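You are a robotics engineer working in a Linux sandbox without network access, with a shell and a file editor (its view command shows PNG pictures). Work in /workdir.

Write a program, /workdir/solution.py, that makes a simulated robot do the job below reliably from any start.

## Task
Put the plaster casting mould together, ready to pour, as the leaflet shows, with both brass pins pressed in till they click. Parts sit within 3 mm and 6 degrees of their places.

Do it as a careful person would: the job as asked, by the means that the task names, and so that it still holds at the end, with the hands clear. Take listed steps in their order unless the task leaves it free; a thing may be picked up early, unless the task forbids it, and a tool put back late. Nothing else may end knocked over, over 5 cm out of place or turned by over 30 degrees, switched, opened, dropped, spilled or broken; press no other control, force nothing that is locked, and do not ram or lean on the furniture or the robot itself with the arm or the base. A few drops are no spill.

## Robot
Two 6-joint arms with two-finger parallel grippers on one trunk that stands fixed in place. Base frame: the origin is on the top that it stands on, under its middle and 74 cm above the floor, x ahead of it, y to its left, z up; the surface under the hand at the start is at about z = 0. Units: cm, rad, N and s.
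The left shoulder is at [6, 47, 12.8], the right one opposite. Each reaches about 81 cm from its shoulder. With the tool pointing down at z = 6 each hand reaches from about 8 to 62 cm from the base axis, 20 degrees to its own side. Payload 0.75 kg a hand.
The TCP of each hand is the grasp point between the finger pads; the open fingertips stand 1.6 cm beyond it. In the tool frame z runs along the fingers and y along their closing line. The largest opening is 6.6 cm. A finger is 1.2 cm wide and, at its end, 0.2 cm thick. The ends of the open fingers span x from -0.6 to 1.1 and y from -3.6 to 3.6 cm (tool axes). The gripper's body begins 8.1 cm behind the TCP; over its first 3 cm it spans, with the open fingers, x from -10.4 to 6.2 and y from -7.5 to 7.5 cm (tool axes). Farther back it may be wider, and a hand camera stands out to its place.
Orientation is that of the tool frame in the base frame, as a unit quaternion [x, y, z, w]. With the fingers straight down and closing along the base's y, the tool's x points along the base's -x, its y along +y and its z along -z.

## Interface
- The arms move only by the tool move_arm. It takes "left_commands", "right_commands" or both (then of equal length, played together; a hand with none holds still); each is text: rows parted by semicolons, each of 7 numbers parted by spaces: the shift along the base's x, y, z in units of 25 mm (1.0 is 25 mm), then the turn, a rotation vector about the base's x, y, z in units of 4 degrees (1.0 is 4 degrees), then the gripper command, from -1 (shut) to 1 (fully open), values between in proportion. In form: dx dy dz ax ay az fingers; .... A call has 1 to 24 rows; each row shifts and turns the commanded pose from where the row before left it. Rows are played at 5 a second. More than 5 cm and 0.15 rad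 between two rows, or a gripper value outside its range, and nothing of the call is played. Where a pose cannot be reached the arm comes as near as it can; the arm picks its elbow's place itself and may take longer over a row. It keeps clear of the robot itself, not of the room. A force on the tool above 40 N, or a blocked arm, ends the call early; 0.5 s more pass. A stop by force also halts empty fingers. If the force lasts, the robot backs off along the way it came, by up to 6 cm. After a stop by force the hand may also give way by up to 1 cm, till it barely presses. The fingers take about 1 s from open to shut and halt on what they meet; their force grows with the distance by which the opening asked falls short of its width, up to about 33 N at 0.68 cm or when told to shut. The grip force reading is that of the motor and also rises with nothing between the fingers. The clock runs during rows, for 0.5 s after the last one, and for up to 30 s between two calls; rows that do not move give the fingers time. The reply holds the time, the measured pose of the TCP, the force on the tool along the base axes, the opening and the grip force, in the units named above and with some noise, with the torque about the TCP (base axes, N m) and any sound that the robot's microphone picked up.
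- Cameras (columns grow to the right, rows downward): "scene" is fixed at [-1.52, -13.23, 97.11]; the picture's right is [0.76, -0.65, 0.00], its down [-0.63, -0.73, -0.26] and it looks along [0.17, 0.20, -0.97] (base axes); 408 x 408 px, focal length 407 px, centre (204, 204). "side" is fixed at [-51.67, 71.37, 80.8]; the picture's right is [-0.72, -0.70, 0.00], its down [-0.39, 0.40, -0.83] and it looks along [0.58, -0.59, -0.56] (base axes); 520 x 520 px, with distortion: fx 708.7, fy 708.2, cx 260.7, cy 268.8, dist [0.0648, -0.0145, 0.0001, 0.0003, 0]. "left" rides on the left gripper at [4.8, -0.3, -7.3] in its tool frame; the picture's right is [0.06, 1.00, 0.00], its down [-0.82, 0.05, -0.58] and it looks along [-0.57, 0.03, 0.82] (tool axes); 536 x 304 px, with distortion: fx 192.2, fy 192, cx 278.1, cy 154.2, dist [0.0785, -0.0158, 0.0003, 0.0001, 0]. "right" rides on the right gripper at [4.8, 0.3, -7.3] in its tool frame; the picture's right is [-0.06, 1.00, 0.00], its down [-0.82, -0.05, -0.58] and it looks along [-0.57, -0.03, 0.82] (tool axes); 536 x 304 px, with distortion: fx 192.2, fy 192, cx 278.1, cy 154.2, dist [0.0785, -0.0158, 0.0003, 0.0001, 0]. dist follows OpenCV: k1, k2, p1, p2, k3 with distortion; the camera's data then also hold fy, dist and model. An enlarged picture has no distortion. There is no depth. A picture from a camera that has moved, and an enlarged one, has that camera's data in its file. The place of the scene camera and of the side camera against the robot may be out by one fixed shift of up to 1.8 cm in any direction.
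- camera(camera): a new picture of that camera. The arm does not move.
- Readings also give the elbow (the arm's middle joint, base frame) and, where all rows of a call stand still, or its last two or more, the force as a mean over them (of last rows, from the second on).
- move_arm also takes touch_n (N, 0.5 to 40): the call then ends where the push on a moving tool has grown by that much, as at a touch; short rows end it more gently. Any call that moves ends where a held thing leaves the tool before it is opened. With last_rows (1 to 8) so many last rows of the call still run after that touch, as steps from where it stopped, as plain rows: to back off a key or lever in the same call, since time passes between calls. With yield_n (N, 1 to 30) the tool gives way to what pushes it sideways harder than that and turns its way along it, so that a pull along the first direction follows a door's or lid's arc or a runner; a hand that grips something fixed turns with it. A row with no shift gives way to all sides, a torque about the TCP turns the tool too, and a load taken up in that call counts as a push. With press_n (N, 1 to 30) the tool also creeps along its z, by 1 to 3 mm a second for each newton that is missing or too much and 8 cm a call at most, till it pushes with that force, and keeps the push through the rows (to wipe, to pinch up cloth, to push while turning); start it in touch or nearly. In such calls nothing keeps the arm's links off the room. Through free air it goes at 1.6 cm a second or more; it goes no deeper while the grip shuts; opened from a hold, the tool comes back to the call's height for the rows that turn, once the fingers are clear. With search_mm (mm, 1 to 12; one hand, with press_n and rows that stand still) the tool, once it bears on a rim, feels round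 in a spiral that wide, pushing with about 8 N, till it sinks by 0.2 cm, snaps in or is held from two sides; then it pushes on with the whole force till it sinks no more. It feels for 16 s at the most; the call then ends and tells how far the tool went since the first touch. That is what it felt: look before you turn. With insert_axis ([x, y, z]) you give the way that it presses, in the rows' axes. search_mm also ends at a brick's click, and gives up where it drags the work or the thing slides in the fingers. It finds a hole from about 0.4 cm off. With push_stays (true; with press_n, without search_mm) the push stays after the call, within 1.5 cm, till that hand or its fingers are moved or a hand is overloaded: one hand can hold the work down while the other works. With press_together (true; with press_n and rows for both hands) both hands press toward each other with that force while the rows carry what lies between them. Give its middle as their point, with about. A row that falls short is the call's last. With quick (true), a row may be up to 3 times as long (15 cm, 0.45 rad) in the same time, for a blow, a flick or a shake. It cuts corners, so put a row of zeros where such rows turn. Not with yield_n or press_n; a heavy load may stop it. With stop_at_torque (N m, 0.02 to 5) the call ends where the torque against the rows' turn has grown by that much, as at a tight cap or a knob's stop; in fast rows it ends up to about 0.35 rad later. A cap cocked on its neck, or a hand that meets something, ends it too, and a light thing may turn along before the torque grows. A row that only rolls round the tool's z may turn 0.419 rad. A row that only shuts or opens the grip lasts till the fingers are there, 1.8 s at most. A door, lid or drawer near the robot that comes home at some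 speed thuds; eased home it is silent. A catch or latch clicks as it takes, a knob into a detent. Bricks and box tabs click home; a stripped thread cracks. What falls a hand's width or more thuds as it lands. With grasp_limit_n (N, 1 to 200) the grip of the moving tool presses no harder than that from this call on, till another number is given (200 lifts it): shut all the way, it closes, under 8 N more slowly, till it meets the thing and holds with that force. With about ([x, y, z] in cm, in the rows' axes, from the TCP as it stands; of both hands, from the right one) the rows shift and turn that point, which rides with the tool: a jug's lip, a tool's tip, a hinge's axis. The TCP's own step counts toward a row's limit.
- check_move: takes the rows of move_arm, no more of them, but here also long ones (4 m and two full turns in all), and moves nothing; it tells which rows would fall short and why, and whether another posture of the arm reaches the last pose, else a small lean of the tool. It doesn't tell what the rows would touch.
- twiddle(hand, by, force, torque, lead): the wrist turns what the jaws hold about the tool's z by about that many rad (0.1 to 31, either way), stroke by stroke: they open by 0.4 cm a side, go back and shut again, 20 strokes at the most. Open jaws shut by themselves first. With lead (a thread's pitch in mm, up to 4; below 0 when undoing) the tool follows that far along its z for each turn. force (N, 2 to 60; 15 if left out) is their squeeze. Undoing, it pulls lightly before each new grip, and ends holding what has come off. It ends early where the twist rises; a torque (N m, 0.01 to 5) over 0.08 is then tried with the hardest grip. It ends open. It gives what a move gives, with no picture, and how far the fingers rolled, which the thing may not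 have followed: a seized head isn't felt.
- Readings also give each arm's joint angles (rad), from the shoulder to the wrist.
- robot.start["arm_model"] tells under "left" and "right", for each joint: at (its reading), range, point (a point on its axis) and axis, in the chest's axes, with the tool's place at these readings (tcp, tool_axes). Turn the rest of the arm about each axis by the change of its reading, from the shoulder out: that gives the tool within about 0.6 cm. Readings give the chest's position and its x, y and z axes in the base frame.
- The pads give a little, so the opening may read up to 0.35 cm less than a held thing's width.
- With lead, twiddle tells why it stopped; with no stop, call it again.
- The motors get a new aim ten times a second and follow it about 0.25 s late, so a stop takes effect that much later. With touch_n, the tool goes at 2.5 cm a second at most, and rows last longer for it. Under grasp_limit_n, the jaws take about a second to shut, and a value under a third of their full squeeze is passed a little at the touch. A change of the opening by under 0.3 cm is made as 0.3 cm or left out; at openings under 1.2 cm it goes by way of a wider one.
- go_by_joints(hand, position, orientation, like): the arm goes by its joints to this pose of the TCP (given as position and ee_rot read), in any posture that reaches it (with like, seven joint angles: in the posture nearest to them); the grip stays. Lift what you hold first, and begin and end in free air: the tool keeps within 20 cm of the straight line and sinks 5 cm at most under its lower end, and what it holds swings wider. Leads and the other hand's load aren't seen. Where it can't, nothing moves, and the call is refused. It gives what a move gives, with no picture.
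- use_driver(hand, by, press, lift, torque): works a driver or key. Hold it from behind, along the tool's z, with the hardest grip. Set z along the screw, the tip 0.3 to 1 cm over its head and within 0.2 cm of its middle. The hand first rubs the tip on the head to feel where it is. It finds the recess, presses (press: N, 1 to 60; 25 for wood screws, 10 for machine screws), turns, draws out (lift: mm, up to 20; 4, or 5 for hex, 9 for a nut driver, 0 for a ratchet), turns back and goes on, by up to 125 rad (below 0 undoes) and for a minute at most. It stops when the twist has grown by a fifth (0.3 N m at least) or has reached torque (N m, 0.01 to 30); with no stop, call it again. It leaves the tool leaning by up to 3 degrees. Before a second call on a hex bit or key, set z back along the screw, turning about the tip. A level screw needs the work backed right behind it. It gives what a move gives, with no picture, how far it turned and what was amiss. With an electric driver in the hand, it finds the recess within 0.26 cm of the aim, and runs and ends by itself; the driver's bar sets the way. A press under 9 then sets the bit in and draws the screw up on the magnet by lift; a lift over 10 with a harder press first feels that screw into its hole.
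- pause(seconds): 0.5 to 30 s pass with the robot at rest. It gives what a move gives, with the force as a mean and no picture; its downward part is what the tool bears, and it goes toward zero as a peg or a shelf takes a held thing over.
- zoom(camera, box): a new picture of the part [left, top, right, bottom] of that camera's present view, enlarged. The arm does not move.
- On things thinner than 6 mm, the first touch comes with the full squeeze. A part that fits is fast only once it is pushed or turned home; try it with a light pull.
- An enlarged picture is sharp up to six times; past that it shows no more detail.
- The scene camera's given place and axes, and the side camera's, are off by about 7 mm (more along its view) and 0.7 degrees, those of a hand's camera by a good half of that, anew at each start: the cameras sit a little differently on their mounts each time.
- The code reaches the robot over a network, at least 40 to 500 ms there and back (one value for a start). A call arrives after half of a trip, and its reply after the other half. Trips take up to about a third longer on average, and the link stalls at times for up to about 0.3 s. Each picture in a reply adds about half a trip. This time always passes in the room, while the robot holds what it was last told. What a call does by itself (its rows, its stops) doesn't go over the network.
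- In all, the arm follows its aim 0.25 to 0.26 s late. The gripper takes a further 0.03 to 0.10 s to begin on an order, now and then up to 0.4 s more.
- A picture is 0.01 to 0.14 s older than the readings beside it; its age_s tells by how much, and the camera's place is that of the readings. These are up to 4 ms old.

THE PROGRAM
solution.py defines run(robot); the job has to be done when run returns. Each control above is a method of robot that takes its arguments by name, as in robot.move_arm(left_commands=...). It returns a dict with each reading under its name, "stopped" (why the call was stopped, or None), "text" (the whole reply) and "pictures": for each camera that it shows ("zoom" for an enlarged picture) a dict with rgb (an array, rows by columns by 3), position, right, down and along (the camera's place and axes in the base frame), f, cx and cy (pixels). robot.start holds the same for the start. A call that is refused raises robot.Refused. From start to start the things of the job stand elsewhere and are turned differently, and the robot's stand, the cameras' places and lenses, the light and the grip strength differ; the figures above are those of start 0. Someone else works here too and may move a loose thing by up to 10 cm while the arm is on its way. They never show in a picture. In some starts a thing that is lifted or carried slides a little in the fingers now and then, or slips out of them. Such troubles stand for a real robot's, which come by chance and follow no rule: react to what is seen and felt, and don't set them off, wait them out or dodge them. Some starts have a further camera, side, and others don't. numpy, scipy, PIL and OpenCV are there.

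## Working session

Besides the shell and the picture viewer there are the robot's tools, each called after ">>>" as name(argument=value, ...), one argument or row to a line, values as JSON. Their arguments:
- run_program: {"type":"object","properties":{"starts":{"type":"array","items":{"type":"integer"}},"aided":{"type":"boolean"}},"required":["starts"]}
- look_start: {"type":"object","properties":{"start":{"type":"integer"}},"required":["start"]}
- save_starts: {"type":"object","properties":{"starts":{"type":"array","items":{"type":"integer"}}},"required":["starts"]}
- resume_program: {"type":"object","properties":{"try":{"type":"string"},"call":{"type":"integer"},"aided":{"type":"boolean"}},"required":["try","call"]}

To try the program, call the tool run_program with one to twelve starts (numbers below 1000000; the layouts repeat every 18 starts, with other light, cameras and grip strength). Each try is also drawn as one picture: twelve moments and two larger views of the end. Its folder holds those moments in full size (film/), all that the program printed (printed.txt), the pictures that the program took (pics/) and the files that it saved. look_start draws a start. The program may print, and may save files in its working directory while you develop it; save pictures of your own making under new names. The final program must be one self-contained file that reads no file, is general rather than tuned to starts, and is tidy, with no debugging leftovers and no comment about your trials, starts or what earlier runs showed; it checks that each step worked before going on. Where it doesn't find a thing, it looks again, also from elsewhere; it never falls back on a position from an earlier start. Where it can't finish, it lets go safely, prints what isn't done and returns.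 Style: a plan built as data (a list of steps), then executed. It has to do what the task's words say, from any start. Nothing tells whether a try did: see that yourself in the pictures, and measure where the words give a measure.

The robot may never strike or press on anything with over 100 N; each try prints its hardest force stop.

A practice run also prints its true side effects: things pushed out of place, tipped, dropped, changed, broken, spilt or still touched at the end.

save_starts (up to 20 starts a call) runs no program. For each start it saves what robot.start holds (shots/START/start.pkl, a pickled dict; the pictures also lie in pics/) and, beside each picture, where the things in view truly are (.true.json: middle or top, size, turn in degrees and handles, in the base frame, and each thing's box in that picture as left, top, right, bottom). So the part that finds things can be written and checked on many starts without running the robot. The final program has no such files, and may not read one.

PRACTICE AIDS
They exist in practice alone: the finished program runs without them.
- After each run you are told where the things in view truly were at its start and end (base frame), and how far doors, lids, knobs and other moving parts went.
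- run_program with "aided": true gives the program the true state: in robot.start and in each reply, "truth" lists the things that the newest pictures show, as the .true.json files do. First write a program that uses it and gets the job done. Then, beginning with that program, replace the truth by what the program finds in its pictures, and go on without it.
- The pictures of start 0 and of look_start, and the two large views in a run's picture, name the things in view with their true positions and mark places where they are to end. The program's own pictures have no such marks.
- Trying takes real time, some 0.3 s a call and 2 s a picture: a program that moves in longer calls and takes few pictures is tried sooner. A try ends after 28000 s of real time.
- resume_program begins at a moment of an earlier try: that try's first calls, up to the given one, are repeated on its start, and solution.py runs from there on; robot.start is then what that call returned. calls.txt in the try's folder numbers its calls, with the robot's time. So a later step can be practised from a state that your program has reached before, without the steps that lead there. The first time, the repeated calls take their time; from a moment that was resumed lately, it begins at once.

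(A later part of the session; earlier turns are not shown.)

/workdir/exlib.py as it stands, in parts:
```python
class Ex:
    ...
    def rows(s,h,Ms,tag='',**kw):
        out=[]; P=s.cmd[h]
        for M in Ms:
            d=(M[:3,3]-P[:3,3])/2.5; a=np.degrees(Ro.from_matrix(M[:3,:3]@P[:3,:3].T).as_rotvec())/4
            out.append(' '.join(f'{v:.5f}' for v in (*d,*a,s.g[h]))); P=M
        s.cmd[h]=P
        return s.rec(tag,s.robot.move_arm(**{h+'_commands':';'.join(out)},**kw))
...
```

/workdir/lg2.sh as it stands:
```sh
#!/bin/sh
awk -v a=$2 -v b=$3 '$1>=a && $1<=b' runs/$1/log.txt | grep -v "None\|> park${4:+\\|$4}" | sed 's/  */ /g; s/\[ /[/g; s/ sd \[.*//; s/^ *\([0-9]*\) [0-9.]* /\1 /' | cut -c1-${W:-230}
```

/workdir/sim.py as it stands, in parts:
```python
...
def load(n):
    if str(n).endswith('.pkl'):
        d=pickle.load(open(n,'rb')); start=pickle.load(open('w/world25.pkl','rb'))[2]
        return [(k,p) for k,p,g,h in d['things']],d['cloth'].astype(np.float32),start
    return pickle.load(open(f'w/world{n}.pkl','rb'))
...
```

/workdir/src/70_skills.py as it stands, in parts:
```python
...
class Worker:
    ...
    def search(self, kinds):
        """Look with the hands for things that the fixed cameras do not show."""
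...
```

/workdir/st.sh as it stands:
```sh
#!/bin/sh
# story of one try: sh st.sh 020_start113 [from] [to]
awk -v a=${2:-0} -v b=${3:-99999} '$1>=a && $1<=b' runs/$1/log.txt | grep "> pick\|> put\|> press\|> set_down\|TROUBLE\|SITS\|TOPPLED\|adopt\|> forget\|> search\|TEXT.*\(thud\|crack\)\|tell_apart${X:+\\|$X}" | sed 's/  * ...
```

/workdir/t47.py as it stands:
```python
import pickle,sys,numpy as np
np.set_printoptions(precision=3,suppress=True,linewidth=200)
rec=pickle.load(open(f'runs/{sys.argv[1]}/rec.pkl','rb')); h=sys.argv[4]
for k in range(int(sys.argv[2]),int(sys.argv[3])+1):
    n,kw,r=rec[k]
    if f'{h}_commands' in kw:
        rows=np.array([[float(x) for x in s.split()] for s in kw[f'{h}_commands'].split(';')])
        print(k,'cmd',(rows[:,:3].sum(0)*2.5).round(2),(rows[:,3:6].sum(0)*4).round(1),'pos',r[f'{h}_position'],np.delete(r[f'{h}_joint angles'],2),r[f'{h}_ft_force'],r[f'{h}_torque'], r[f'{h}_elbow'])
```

```bash
cd /workdir; W=220 sh lg2.sh 026_start241 545 632 "identify\| o[0-9]" | cut -c1-260; grep "SITS" runs/026_start241/log.txt | cut -c1-120
```

```text
546 push 1.19 lim 5 -> 1.27 -1,0,-3.0|-6,-2,3 -1,0,-3.2|-1,-1,3 -1,1,-3.3|-1,-1,4 -1,1,-3.4|-6,-2,5 -1,1,-3.7|-2,-1,6 -2,0,-12.7|3,1,3 -2,0,-12.8|-0,0,-0
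546 > let_go right foot@[55.3 -6.9 2.6]
547 jaws 2.70 -> 2.76
549 > inspect right clamp@[60.2 -6.9 10. ]
550 jaws 6.60 -> 6.54
553 SITS second clamp [-1.1 1.9 0.6] 1.1deg TRUE [-0. 3. 1.] t0 footerr [-5. -4. -0.]
553 > advance second clamp
553 > press clamp@[60.2 -7. 7.8]
553 > travel right P([59.9 -7.8 14.6] z[0.23 0.53 -0.82] x[0.19 0.8 0.57]) 0.00
554 jaws 0.00 -> 0.0
556 jaws 0.00 -> 0.0
563 TROUBLE something is in the way of the right hand
563 > take_stock
563 > get_clear right
564 > get_clear left
564 > survey False
573 > advance second clamp
573 > press clamp@[60.2 -7. 7.8]
573 > travel right P([59.9 -7.8 14.6] z[0.23 0.53 -0.82] x[0.19 0.8 0.57]) 0.00
575 jaws 0.00 -> 0.0
582 TROUBLE something is in the way of the right hand
582 > take_stock
582 > get_clear right
583 > get_clear left
583 > survey False
592 > advance second clamp
592 > press clamp@[60.2 -7. 7.8]
592 > travel right P([59.8 -7.3 15. ] z[0.24 0.57 -0.79] x[0.08 -0.82 -0.57]) 0.00
594 jaws 0.00 -> 0.0
604 settle 9 calls miss mm [1.1 -1.7 0.8] 0.9deg
619 push 1.19 lim 15 -> 0.48 0,0,-0.5|-3,-4,2 1,0,-2.0|-5,-6,3 1,1,-2.0|4,-1,5 2,1,-3.2|10,2,9 2,1,-3.2|7,1,8 2,1,-3.5|5,0,9 2,1,-4.0|4,-0,10 2,1,-4.0|10,3,13 2,1,-4.2|12,4,15 2,1,-4.4|7,1,14 2,1,-4.4|12,4,17 2,1,-4.5|4,
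623 push 0.22 lim 7 -> 0.23 0,1,-4.3|-10,-7,3 1,1,-4.3|-10,-7,4 2,2,-4.3|1,-0,5 1,2,-1.1|-4,-4,-1
625 > inspect right clamp@[60.2 -7. 8.3]
625 > travel right P([59.5 -11.7 14.6] z[0.11 0.63 -0.77] x[0.13 0.75 0.64]) 6.60
628 jaws 6.60 -> 6.57
631 SITS second clamp [2.3 2.9 1. ] 0.3deg TRUE [3. 2. 1.] t0 footerr [-4. -5. -0.]
631 > advance second clamp
631 > advance collar
631 > make_sure collar@[52.4 7.1 2.8]
631 > pick T(collar@[52.4 7.1 2.8] cost 3.2 left lean 53 w5.4 )
631 > travel left P([53.4 11.5 6.8] z[-0.18 -0.78 -0.61] x[0.14 0.59 -0.8 ]) 6.60
  99  240.4     SITS first pin [0.1 0.4 5.7] 0.1deg TRUE [0. 1. 5.] t1 footerr [-7. -3. -1.]
 121  280.2   SITS first pin [0. 0. 0.] 0.0deg TRUE [ 0.  1. -0.] t1 footerr [-6. -3. -1.]
 172  369.4     SITS second pin [-0.6  0.3  5.8] 0.2deg TRUE [ 0. -1.  5.] t1 footerr [-5. -3. -0.]
 195  413.3   SITS second pin [0. 0. 0.] 0.0deg TRUE [ 0. -1.  0.] t1 footerr [-5. -3. -0.]
 301  602.8     SITS first half [0.2 0.  0.4] 1.0deg TRUE [ 0. -0. -0.] t0 footerr [-6. -4. -0.]
 452  903.4     SITS second half [ 0.7 -1.   0.2] 0.4deg TRUE [ 1. -0.  0.] t0 footerr [-6. -5. -0.]
 510 1016.5     SITS first clamp [ 0.2 -1.  -0.3] 0.5deg TRUE [ 0. -0.  0.] t0 footerr [-6. -5. -0.]
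 553 1098.3     SITS second clamp [-1.1  1.9  0.6] 1.1deg TRUE [-0.  3.  1.] t0 footerr [-5. -4. -0.]
 631 1236.8     SITS second clamp [2.3 2.9 1. ] 0.3deg TRUE [3. 2. 1.] t0 footerr [-4. -5. -0.]
 698 1347.8     SITS collar [2.3 1.8 0.2] 0.2deg TRUE [ 2.  2. -1.] t0 footerr [-5. -4. -0.]
 757 1455.3     SITS collar [1.8 0.  0.1] 0.2deg TRUE [ 2.  1. -1.] t0 footerr [-6. -4. -0.]
 811 1544.3     SITS funnel [ 3.  -0.1  0.7] 0.5deg TRUE [ 3.  0. -0.] t0 footerr [-6. -4. -0.]
 880 1664.2     SITS funnel [1.2 1.  0.9] 0.4deg TRUE [ 1.  2. -0.] t0 footerr [-6. -4. -0.]
```

```bash
cd /workdir; W=220 sh lg2.sh 026_start233 383 395 "identify\| o[0-9]"; python3 t47.py 026_start233 386 394 left;  W=220 sh lg2.sh 026_start235 487 510 "identify\| o[0-9]"; python3 t47.py 026_start235 488 494 left; python3 t47.py 026_start235 503 509 left
```

```text
384 > put left G([9.57 -2.58 5.78])
384 > travel left P([9.1 -2.6 16.2] z[-0.47 0.01 -0.89] x[0.89 -0.01 -0.47])
390 TROUBLE the left arm was stopped: it fell short
390 > take_stock
390 > get_clear right
390 > get_clear left
392 TROUBLE the left arm was stopped: it fell short
392 > take_stock
392 > get_clear right
392 > get_clear left
395 > set_down left
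395 > travel left P([19. 18.6 10. ] z[0. 0.38 -0.92] x[-0.01 -0.92 -0.38])
389 cmd [-0.08  0.47  0.73] [-0.4 -5.1  0. ] pos [9.44, -2.32, 16.15] [ 1.335  0.557  1.042  0.424  1.653 -1.806] [1.9, -7.0, -1.1] [-0.13, 0.02, -0.04] [10.89, 26.71, 35.11]
390 cmd [-0.11 -0.09  0.4 ] [-0.8 -0.7 -0. ] pos [9.43, -2.31, 16.16] [ 1.335  0.557  1.042  0.424  1.653 -1.806] [1.9, -7.6, -0.4] [-0.08, 0.01, -0.06] [10.89, 26.71, 35.11]
391 cmd [0. 0. 0.] [0. 0. 0.] pos [9.42, -2.3, 16.18] [ 1.335  0.557  1.042  0.424  1.653 -1.806] [1.7, -7.0, -0.8] [-0.09, 0.03, -0.01] [10.89, 26.71, 35.11]
392 cmd [-0.07 -0.02  4.94] [-1.2 -0.1  0.2] pos [9.4, -2.26, 16.52] [ 1.335  0.55   1.042  0.424  1.655 -1.806] [1.9, -4.3, -2.8] [-0.01, 0.0, -0.03] [10.91, 26.79, 35.29]
393 cmd [0. 0. 0.] [0. 0. 0.] pos [9.39, -2.26, 16.57] [ 1.335  0.55   1.042  0.424  1.655 -1.806] [1.1, -3.0, -1.3] [-0.01, 0.0, -0.07] [10.79, 26.78, 35.28]
394 cmd [-0.07 -0.02  4.97] [-1.2 -0.1  0.2] pos [9.33, -2.34, 22.29] [ 1.337  0.539  0.867  0.435  1.787 -1.733] [-1.3, 7.0, -5.2] [-0.03, -0.09, -0.03] [10.81, 27.11, 35.51]
487 SITS first clamp [0.3 -1.6 0.3] 0.7deg TRUE [1. -3. 1.] t0 footerr [4. -1. -0.]
487 > advance second clamp
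487 > make_sure clamp@[2.3 33.2 1.5]
487 > look_again clamp@[2.3 33.2 1.5]
487 > travel left P([7.2 31.1 8.5] z[-0.6 0.22 -0.77] x[-0.72 0.26 0.64]) 6.60
488 jaws 6.60 -> 6.54
489 > drag clamp@[2.3 33.3 1.5] left P([0.7 -0.3 1.4] z[-0.47 0.23 -0.85] x[-0.58 0.64 0.5 ]) [7. 0. 0.]
489 > travel left P([2.6 33.7 8. ] z[-0.47 0.23 -0.85] x[-0.58 0.64 0.5 ]) 0.00
490 jaws 0.00 -> 0.0
491 jaws 0.00 -> 0.0
492 TROUBLE the left arm was stopped: it fell short
492 > take_stock
492 > get_clear right
492 > get_clear left
494 > survey False
500 > advance second clamp
500 > make_sure clamp@[2.3 33.3 1.5]
500 > look_again clamp@[2.3 33.3 1.5]
500 > travel left P([5.6 32.4 9.6] z[-0.32 0.12 -0.94] x[0.88 -0.32 -0.34]) 6.60
503 jaws 6.60 -> 6.54
504 > drag clamp@[2.3 33.3 1.5] left P([0.3 -0.2 1.7] z[-0.5 0.29 -0.82] x[0.71 -0.41 -0.57]) [7. 0. 0.]
504 > travel left P([2.2 33.9 8.3] z[-0.5 0.29 -0.82] x[0.71 -0.41 -0.57]) 0.00
505 jaws 0.00 -> 0.0
506 jaws 0.00 -> 0.0
508 TROUBLE the left arm was stopped: it fell short
508 > take_stock
508 > get_clear right
508 > get_clear left
510 > survey False
488 cmd [-3.75 26.86 -3.99] [ 19.4 -32.5 -94.8] pos [7.34, 31.72, 8.68] [ 1.016 -0.166  2.426  0.354  1.475  0.443] [0.4, -4.4, -0.8] [-0.04, -0.08, 0.15] [6.5, 46.2, 43.39]
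490 cmd [0. 0. 0.] [0. 0. 0.] pos [7.32, 31.79, 8.68] [ 1.016 -0.168  2.428  0.354  1.475  0.44 ] [-0.3, -2.1, -0.5] [0.02, -0.05, 0.11] [6.5, 46.2, 43.39]
491 cmd [-4.36  2.64 -1.11] [-12.   -2.3 -21.9] pos [3.12, 34.42, 7.49] [ 1.258 -0.349  2.581  0.346  1.354  0.257] [1.4, -2.9, 0.9] [0.08, 0.05, 0.07] [4.62, 51.42, 43.0]
492 cmd [-0.28  0.24 -3.16] [ 1.7  1.1 -0.4] pos [3.08, 34.42, 7.35] [ 1.258 -0.347  2.587  0.347  1.349  0.251] [0.0, -1.1, 1.9] [0.09, -0.01, 0.01] [4.62, 51.42, 43.0]
493 cmd [ 2.02 -1.26  3.94] [-1.2 -0.3  0.1] pos [4.76, 33.7, 10.97] [ 1.192 -0.386  2.473  0.309  1.517  0.236] [-1.4, 0.1, -2.3] [-0.06, 0.0, 0.07] [3.91, 52.4, 42.79]
503 cmd [0. 0. 0.] [0. 0. 0.] pos [6.17, 32.51, 9.75] [ 1.248 -0.487  2.519  0.23   1.337 -2.386] [2.1, -3.2, 0.9] [0.08, -0.03, 0.05] [3.2, 55.31, 42.09]
505 cmd [0. 0. 0.] [0. 0. 0.] pos [6.15, 32.55, 9.71] [ 1.248 -0.489  2.52   0.23   1.337 -2.391] [1.3, -1.4, 1.8] [0.09, -0.01, -0.03] [3.2, 55.31, 42.09]
506 cmd [-3.63  2.26 -2.04] [  9.6  14.8 -10.2] pos [2.56, 34.71, 7.8] [ 1.271 -0.297  2.56   0.36   1.407 -2.62 ] [0.6, -2.3, 2.3] [-0.01, -0.14, 0.07] [5.1, 49.9, 43.2]
508 cmd [ 0.01 -0.05 -2.92] [-0.8 -0.3 -0. ] pos [2.61, 34.71, 6.78] [ 1.271 -0.272  2.58   0.36   1.358 -2.639] [1.9, -1.4, 2.1] [0.12, -0.03, 0.04] [5.29, 49.21, 43.3]
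509 cmd [ 2.19 -1.64  3.8 ] [-1.7 -0.8  0.4] pos [4.35, 33.46, 10.19] [ 1.211 -0.312  2.466  0.321  1.51  -2.634] [-1.4, 0.2, -2.6] [-0.06, -0.07, 0.11] [4.7, 50.3, 43.2]
```

```bash
cd /workdir; python3 - <<'E'
import pickle
for r,ks in (('026_start233',(389,390,392,394)),('026_start235',(492,508))):
    rec=pickle.load(open(f'runs/{r}/rec.pkl','rb'))
    for k in ks: print(k,[l for l in rec[k][2]['text'].splitlines() if not l.startswith(('time','left_','right_','chest','truth'))][:3],rec[k][2]['stopped'], len(rec[k][1]['left_commands'].split(';')), rec[k][2]['time']-rec[k-1][2]['time'])
E
X="> drag" sh st.sh 026_start235 420 700 | grep -v "adopt\|tell_apart"; python3 t47.py 026_start241 556 564 right; python3 t47.py 026_start241 595 604 right
```

```text
427 > forget clamp@[3.2 24.1 1.6]
427 TROUBLE the clamp is not where it was thought to be
437 (clamp@[24.6 21.5 3.2] cost 5.7 left lean 28 w3.1 )
459 > put left G([10.29 -2.54 5.71])
487 SITS first clamp [0.3 -1.6 0.3] 0.7deg TRUE [1. -3. 1.] t0
489 > drag clamp@[2.3 33.3 1.5] left P([0.7 -0.3 1.4]
492 TROUBLE the left arm was stopped: it fell short
504 > drag clamp@[2.3 33.3 1.5] left P([0.3 -0.2 1.7]
508 TROUBLE the left arm was stopped: it fell short
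520 > drag clamp@[2.3 33.3 1.5] left P([0.8 -0.5 1.3]
581 (clamp@[8.6 33.3 1.5] cost 15.3 left lean 90 w4.0 stop P([19.5 15.1 2.7]
599 > set_down left 79 poses
619 (clamp@[21.5 14.3 2.7] cost 5.9 left lean 75 w1.8 )
635 TROUBLE the left arm  6 (left hand): the held thing left the tool
636 > forget clamp@[21.4 14.3 6. ]
648 (clamp@[21.6 14.2 2.8] cost 6.2 left lean 75 w1.8 )
665 > put left G([20.58 -2.62 5.75])
691 SITS second clamp [0.2 1.6 0.2] 0.1deg TRUE [0. 0. 0.] t0
691 (collar@[26.5 -18.9 2.8] cost 0.0 right lean 15 w5.4 )
556 cmd [ 1.25  1.9  -2.92] [ -8.8  54.8 -64.5] pos [60.5, -7.58, 15.35] [0.506 0.922 0.494 0.447 1.204 2.309] [-2.5, -1.1, -1.1] [0.01, -0.07, 0.07] [30.0, -33.69, 26.19]
558 cmd [-0.13 -0.05 -1.54] [ 0.6 -1.1 -0.5] pos [60.71, -7.65, 14.11] [0.506 0.864 0.656 0.464 1.073 2.276] [12.8, 5.4, 6.0] [-0.17, 0.13, 0.01] [29.28, -34.09, 27.78]
559 cmd [-0.08  0.04 -3.21] [-1.5  2.   0.9] pos [60.75, -7.6, 14.08] [0.503 0.862 0.665 0.483 1.063 2.246] [-3.5, -4.1, 13.0] [-0.28, 0.27, -0.05] [29.28, -34.09, 27.78]
560 cmd [ 0.01 -0.12 -1.29] [-0.9  0.7 -0.5] pos [60.96, -7.96, 12.24] [0.499 0.88  0.684 0.475 1.052 2.248] [4.5, 0.4, 13.3] [0.04, 0.02, 0.0] [29.59, -34.11, 27.29]
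561 cmd [-0.09  0.51  1.06] [ 0.3 -0.9  0.5] pos [60.91, -7.91, 12.27] [0.504 0.887 0.661 0.454 1.068 2.255] [-7.7, -6.8, 4.4] [0.03, -0.14, 0.04] [29.61, -33.89, 27.09]
562 cmd [-0.14  0.14  0.33] [0.3 0.3 0.1] pos [60.88, -7.82, 12.26] [0.504 0.892 0.651 0.457 1.075 2.255] [7.4, 0.8, 11.1] [-0.1, 0.06, 0.12] [29.69, -33.9, 26.98]
563 cmd [ 0.95 -1.08  2.15] [ 1.1 -2.1 -1.5] pos [60.93, -7.89, 12.32] [0.504 0.887 0.661 0.457 1.07  2.258] [12.1, 6.9, 2.2] [-0.04, -0.02, 0.1] [29.71, -33.89, 27.11]
564 cmd [-1.02 -2.58  3.79] [ 0.2 -0.3 -0.4] pos [59.72, -9.97, 15.53] [0.48  0.766 0.777 0.469 1.089 2.246] [7.3, 4.5, -0.6] [0.05, -0.01, -0.04] [28.32, -35.39, 30.3]
596 cmd [-0.61  0.63 -0.97] [ 0.8 -0.9 -0.2] pos [60.86, -7.1, 12.81] [ 0.508  0.867  0.703  0.503  1.011 -1.169] [13.2, 5.8, 0.7] [-0.02, 0.12, 0.01] [29.38, -34.0, 27.7]
597 cmd [-0.27  0.07  0.12] [-0.1  0.1  0.3] pos [60.79, -7.15, 12.88] [ 0.508  0.857  0.724  0.506  0.997 -1.178] [16.2, 7.3, 1.8] [-0.05, 0.08, 0.01] [29.21, -34.11, 27.89]
598 cmd [-0.25  0.17  0.09] [ 0.1 -0.1  0.2] pos [60.73, -7.2, 12.92] [ 0.508  0.85   0.735  0.506  0.993 -1.178] [14.6, 7.5, -0.2] [0.08, 0.1, 0.02] [29.11, -34.11, 28.09]
599 cmd [-0.18  0.2   0.08] [ 0.1 -0.1  0.2] pos [60.68, -7.2, 12.95] [ 0.51   0.848  0.737  0.506  0.993 -1.18 ] [13.9, 6.2, 0.2] [0.0, -0.01, -0.05] [29.1, -34.11, 28.19]
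600 cmd [-0.11  0.1   0.04] [0.  0.  0.1] pos [60.65, -7.21, 12.98] [ 0.51   0.846  0.738  0.506  0.993 -1.18 ] [15.7, 6.6, 0.6] [-0.03, 0.07, 0.07] [29.1, -34.11, 28.19]
601 cmd [-0.08  0.11  0.04] [0.1 0.  0. ] pos [60.63, -7.21, 12.99] [ 0.51   0.845  0.742  0.506  0.991 -1.18 ] [15.6, 5.3, 0.8] [-0.03, 0.09, 0.11] [29.01, -34.11, 28.32]
602 cmd [-0.08  0.11  0.01] [0.1 0.  0.1] pos [60.54, -7.23, 13.03] [ 0.51   0.843  0.742  0.508  0.997 -1.183] [6.6, -0.4, -1.9] [0.01, 0.05, -0.02] [29.01, -34.11, 28.32]
603 cmd [-0.    0.12 -0.  ] [ 0.3  0.3 -0.5] pos [60.56, -7.16, 13.1] [ 0.51   0.841  0.749  0.51   0.984 -1.183] [14.2, 4.7, 0.2] [-0.01, 0.1, 0.2] [29.0, -34.1, 28.4]
604 cmd [-0.03  0.04 -0.2 ] [-0.1  0.  -0. ] pos [60.57, -7.17, 13.11] [ 0.51   0.836  0.759  0.511  0.976 -1.182] [16.0, 6.1, 1.3] [-0.08, 0.08, 0.11] [28.91, -34.21, 28.5]Traceback (most recent call last):
  File "<stdin>", line 4, in <module>
KeyError: 'time'
```

```bash
cd /workdir; cat > t48.py <<'E'
import glob,re,numpy as np,sys
np.set_printoptions(precision=1,suppress=True,linewidth=200)
kind=sys.argv[1]; rows=[]
num=lambda s:np.array([float(x) for x in s.split()])
for d in sorted(glob.glob('runs/02[0-9]_*')):
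    last=None; prev={}
    for l in open(d+'/log.txt'):
        if '> put ' in l: last='put'; G=num(re.search(r'G\(\[(.*?)\]',l).group(1)); arm=l.split('> put ')[1].split()[0]
        if '> press' in l: last='press'
        m=re.search(r'SITS (.*?) \[(.*?)\] ([\d.]+)deg TRUE \[(.*?)\]',l)
        if m and kind in m.group(1):
            b,t=num(m.group(2)),num(m.group(4)); rows.append((d[5:],last,arm,G,b,t,prev.get(m.group(1)))); prev[m.group(1)]=(b,t)
def zone(G): return 'far-out' if G[0]>58 else 'far-in' if G[0]>45 else 'pole' if G[0]<12 else 'near'
for z in ('far-out','far-in','pole','near'):
    R=[r for r in rows if zone(r[3])==z and r[1]=='put']
    if not R: continue
    B=np.array([r[4] for r in R]); T=np.array([r[5] for r in R]); ok=np.linalg.norm(T,axis=1)<8
    print(z,len(R),'big',(~ok).sum(),'mean',T[ok].mean(0),'sd',T[ok].std(0),'belief err mean',(B-T)[ok].mean(0),'sd',(B-T)[ok].std(0),'>2.1:',(np.linalg.norm(B,axis=1)>2.1).sum())
for r in rows:
    if r[1]=='press' and r[6] and (len(sys.argv)<3 or zone(r[3]).startswith(sys.argv[2])): print(r[0],zone(r[3]),r[6][0],r[6][1],'->',r[4],r[5])
E
python3 t48.py clamp; python3 t48.py collar none; python3 t48.py funnel none; python3 t48.py half none
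```

```text
far-out 21 big 0 mean [0.3 0.3 0.7] sd [0.8 1.2 0.5] belief err mean [-0.1 -0.2 -0.3] sd [0.7 0.7 0.5] >2.1: 2
far-in 24 big 0 mean [-0.  -0.2  0.3] sd [1.1 1.5 0.5] belief err mean [-0.1 -0.3 -0.6] sd [0.7 0.7 0.5] >2.1: 4
pole 41 big 0 mean [ 0.7 -0.3  0.7] sd [0.8 1.5 0.5] belief err mean [-0.   0.2 -0.6] sd [0.6 0.6 0.5] >2.1: 5
near 63 big 0 mean [0.6 0.  0.4] sd [1.1 1.7 0.5] belief err mean [-0.3  0.2 -0.3] sd [0.7 0.8 0.6] >2.1: 20
020_start109 near [1.6 2.4 0.2] [2. 2. 0.] -> [ 1.6 -5.   0.5] [ 1. -6.  0.]
020_start109 near [ 1.6 -5.   0.5] [ 1. -6.  0.] -> [ 2.4  1.  -0. ] [2. 0. 0.]
020_start109 near [ 2.4  1.  -0. ] [2. 0. 0.] -> [1.  0.3 0.6] [ 1. -1.  0.]
020_start115 far-in [-2.1  3.6  0.2] [-3.  5.  0.] -> [-1.1  0.8  0.2] [-2.  2.  0.]
020_start116 pole [ 2.2 -1.6 -0.2] [ 3. -1.  0.] -> [ 1.9 -1.3 -0.2] [ 2. -1.  0.]
020_start116 pole [ 1.9 -1.3 -0.2] [ 2. -1.  0.] -> [ 1.5 -1.3 -0. ] [ 2. -1.  0.]
021_start131 near [-0.6  2.3 -0.2] [-1.  2.  1.] -> [-0.4  0.7 -0.4] [-1.  1.  1.]
021_start137 near [-0.   2.5  0.3] [1. 1. 0.] -> [-0.3 -4.4  0.5] [ 1. -5.  0.]
021_start137 near [-0.3 -4.4  0.5] [ 1. -5.  0.] -> [0.4 3.6 0.4] [1. 3. 0.]
021_start137 near [0.4 3.6 0.4] [1. 3. 0.] -> [-0.1 -3.6  0.5] [ 1. -4.  0.]
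021_start138 near [ 0.5 -2.2  0.6] [ 2. -2.  1.] -> [ 0.3 -1.4  0.7] [ 2. -1.  1.]
021_start141 far-in [ 1.1 -2.3 -0.7] [ 1. -2.  0.] -> [ 0.4 -1.  -0.1] [ 0. -1.  0.]
022_start145 pole [0.9 2.5 0.2] [1. 2. 1.] -> [0.4 0.9 0. ] [0. 0. 1.]
022_start145 near [ 0.1 -3.5  0.3] [ 0. -5.  0.] -> [ 0.3 -3.   0.2] [ 0. -4.  0.]
022_start145 near [ 0.3 -3.   0.2] [ 0. -4.  0.] -> [ 0.4 -2.8  0.2] [ 0. -4.  0.]
022_start145 near [ 0.4 -2.8  0.2] [ 0. -4.  0.] -> [ 1.2 -2.2  0.1] [ 1. -3.  0.]
022_start149 near [0.3 2.1 0.1] [2. 2. 1.] -> [ 0.   0.1 -0. ] [2. 1. 1.]
022_start154 near [ 1.2  2.6 -0.3] [2. 2. 0.] -> [ 0.1  0.5 -0.1] [-0.  0.  0.]
022_start156 near [ 0.9 -1.9 -0.2] [ 2. -2.  0.] -> [ 0.4 -1.4  0.3] [ 1. -1.  0.]
022_start159 far-in [-2.1 -1.6 -0.1] [-1. -1.  1.] -> [-0.6 -1.3  0. ] [-1. -1.  1.]
023_start206 near [-0.4 -4.5  0.3] [ 0. -6.  0.] -> [-0.5 -4.1  0.3] [-1. -5.  0.]
023_start206 near [-0.5 -4.1  0.3] [-1. -5.  0.] -> [-0.5 -3.7  0.1] [-1. -5.  0.]
023_start206 near [-0.5 -3.7  0.1] [-1. -5.  0.] -> [-0.1 -2.9 -0.1] [ 0. -4.  0.]
023_start209 near [1.1 2.4 0.2] [1. 2. 0.] -> [ 0.3 -0.  -0. ] [ 1. -1.  0.]
024_start210 near [ 1.  -1.9 -0. ] [ 3. -2.  0.] -> [ 0.3  0.1 -0.1] [1. 0. 0.]
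024_start213 far-in [ 0.2 -3.3  0.2] [ 1. -2.  0.] -> [ 0.  -2.7 -0.1] [-0. -2.  1.]
024_start213 far-in [ 0.  -2.7 -0.1] [-0. -2.  1.] -> [ 0.  -2.1  0.1] [ 1. -1.  0.]
024_start219 near [2.  1.6 0.4] [3. 2. 1.] -> [0.2 2.8 1. ] [1. 3. 1.]
024_start219 near [0.2 2.8 1. ] [1. 3. 1.] -> [0.3 1.7 0. ] [1. 2. 1.]
024_start220 near [ 0.9  2.2 -0.1] [1. 2. 1.] -> [0.7 1.7 0.4] [1. 2. 1.]
025_start227 near [1.2 2.4 0.4] [1. 2. 0.] -> [-0.1  0.3 -0.3] [0. 0. 0.]
026_start232 near [ 2.   1.5 -0. ] [2. 1. 0.] -> [ 1.2  1.  -0. ] [2. 1. 0.]
026_start233 pole [-0.2  4.3  0.1] [-0.  4.  1.] -> [-0.2  2.7  0.1] [-0.  2.  1.]
026_start233 pole [-0.2  2.7  0.1] [-0.  2.  1.] -> [0.1 2.7 0.1] [-0.  2.  1.]
026_start233 pole [0.1 2.7 0.1] [-0.  2.  1.] -> [0.3 1.7 0.1] [-0.  1.  1.]
026_start234 near [2.  1.4 0.1] [3. 2. 1.] -> [ 0.1  0.4 -0. ] [1. 1. 1.]
026_start238 pole [-0.2  3.8 -0. ] [-0.  4.  1.] -> [ 0.2 -1.6 -0.2] [ 1. -1.  1.]
026_start238 near [-0.3 -4.1  0.1] [ 0. -5.  0.] -> [-0.5  1.9  0.3] [0. 1. 0.]
026_start241 far-out [-1.1  1.9  0.6] [-0.  3.  1.] -> [2.3 2.9 1. ] [3. 2. 1.]
026_start242 near [ 1.6 -1.6  0.1] [ 2. -2.  0.] -> [-0.  -0.1 -0.3] [1. 0. 0.]
far-in 19 big 0 mean [-0.2  0.3 -0.6] sd [1.2 1.  0.5] belief err mean [ 0.2 -0.3  0.6] sd [0.5 0.6 0.5] >2.1: 1
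near 51 big 0 mean [ 0.6  0.  -0.7] sd [0.9 0.7 0.5] belief err mean [-0.1  0.1  0.6] sd [0.5 0.5 0.5] >2.1: 2
far-in 23 big 0 mean [ 0.5 -0.1  0. ] sd [1.3 1.3 0. ] belief err mean [ 0.2 -0.2  0.6] sd [0.4 0.5 0.2] >2.1: 7
near 54 big 0 mean [ 0.4 -0.2  0. ] sd [1.2 1.3 0. ] belief err mean [-0.2  0.4  0.7] sd [0.7 0.8 0.3] >2.1: 6
far-in 48 big 0 mean [0.2 0.  0. ] sd [0.6 0.7 0. ] belief err mean [ 0.1 -0.2  0. ] sd [0.5 0.5 0.2] >2.1: 0
near 116 big 9 mean [0.3 0.  0. ] sd [0.7 0.8 0. ] belief err mean [0.  0.1 0.1] sd [0.5 0.5 0.2] >2.1: 9
```

```bash
cd /workdir; cat t46.py; cat t41.py; ls runs/026_start241/world*; python3 - <<'E'
import pickle
for r,ks in (('026_start233',(389,390,392,394)),('026_start235',(492,508))):
    rec=pickle.load(open(f'runs/{r}/rec.pkl','rb'))
    for k in ks: print(k,[l for l in rec[k][2]['text'].splitlines() if not l.startswith(('time','left_','right_','chest','truth'))][:3],rec[k][2]['stopped'], len(rec[k][1]['left_commands'].split(';')))
E
```

```text
from dev import *
import sim,types,time
things,cloth,start=sim.load(sys.argv[1]); d=pickle.load(open(sys.argv[1],'rb'))
job=Job(types.SimpleNamespace(start=start,Refused=Exception),PLAN); w=job.world; w.heaps=lambda:cloth
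for k,p in things: w.things.append(w.belief.add(Thing(sim.KINDS[k],p),spread(.1,.01)))
for a,(q,o,*_) in zip(w.arms,d['arms']): a.calibrated=True; a.q=q; a.offsets=o
t=w.all_of(sim.KINDS[sys.argv[2]])[int(sys.argv[3])]; t0=time.time(); r=plan_drag(w,t); print(t.middle,t.top,time.time()-t0)
if r: print(r[0].name,r[1],r[2])
from dev import *
import sim,types
things,cloth,start=sim.load(sys.argv[1]); d=pickle.load(open(sys.argv[1],'rb'))
job=Job(types.SimpleNamespace(start=start,Refused=Exception),PLAN); w=job.world; w.heaps=lambda:cloth
for k,p in things: w.things.append(w.belief.add(Thing(sim.KINDS[k],p),spread(.1,.01)))
for a,(q,o,*_) in zip(w.arms,d['arms']): a.calibrated=True; a.q=q; a.offsets=o
t=w.all_of(sim.KINDS[sys.argv[2]])[int(sys.argv[3])]; T=Terrain(w.obstacles([t])); print(t.middle,'in board',moved(inverse(w.board.pose),t.middle),'axis',w.board.pose[:3,:3].T@t.pose[:3,2])
for a in w.arms:
    sp=Space(a,T); V=variants(t.kind); c=sp.rate_grasps(t.kind,t.kind.grasps,t.pose)
    for k in np.argsort(c.ravel())[:8]:
        v,g=np.unravel_index(k,c.shape); g_=t.kind.grasps[g]; tool=t.pose@V[v]@g_.pose
        if np.isfinite(c[v,g]): print(a.name,f'c{c[v,g]:.1f}+{g_.cost:.1f} lean{np.degrees(np.arccos(-g_.pose[2,2])):.0f} w{g_.width}',sim.why(sp,tool,g_,LIFT),'z',w.board.pose[:3,:3].T@tool[:3,2],'x',w.board.pose[:3,:3].T@tool[:3,0])
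runs/026_start241/world0038.pkl
runs/026_start241/world0563.pkl
runs/026_start241/world0573.pkl
runs/026_start241/world0582.pkl
runs/026_start241/world0592.pkl
runs/026_start241/world0889.pkl
389 ["left joints allow a turn about the tool's z of: [1.222, -4.712]"] None 6
390 ["left hand out of reach, approached as far as the arm can: row 1 (row 1: the arm would meet the robot's body; short by 0.4 cm and 0.017 rad)", "left joints allow a turn about the tool's z of: [1.222, -4.712]"] None 3
392 ["left hand out of reach, approached as far as the arm can: row 1 (row 1: the arm would meet the robot's body; short by 0.4 cm and 0.0 rad)", "left joints allow a turn about the tool's z of: [1.222, -4.712]"] None 9
394 ["left joints allow a turn about the tool's z of: [1.222, -4.712]"] None 9
492 ["left hand out of reach, approached as far as the arm can: row 1 (row 1: the arm would meet the robot's body; short by 0.4 cm and 0.017 rad)", "left joints allow a turn about the tool's z of: [0.0, -2.793]"] None 7
508 ["left hand out of reach, approached as far as the arm can: row 3 (row 3: the arm would meet the robot's body; short by 0.9 cm and 0.0 rad)", "left joints allow a turn about the tool's z of: [0.0, -0.698]"] None 7
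```

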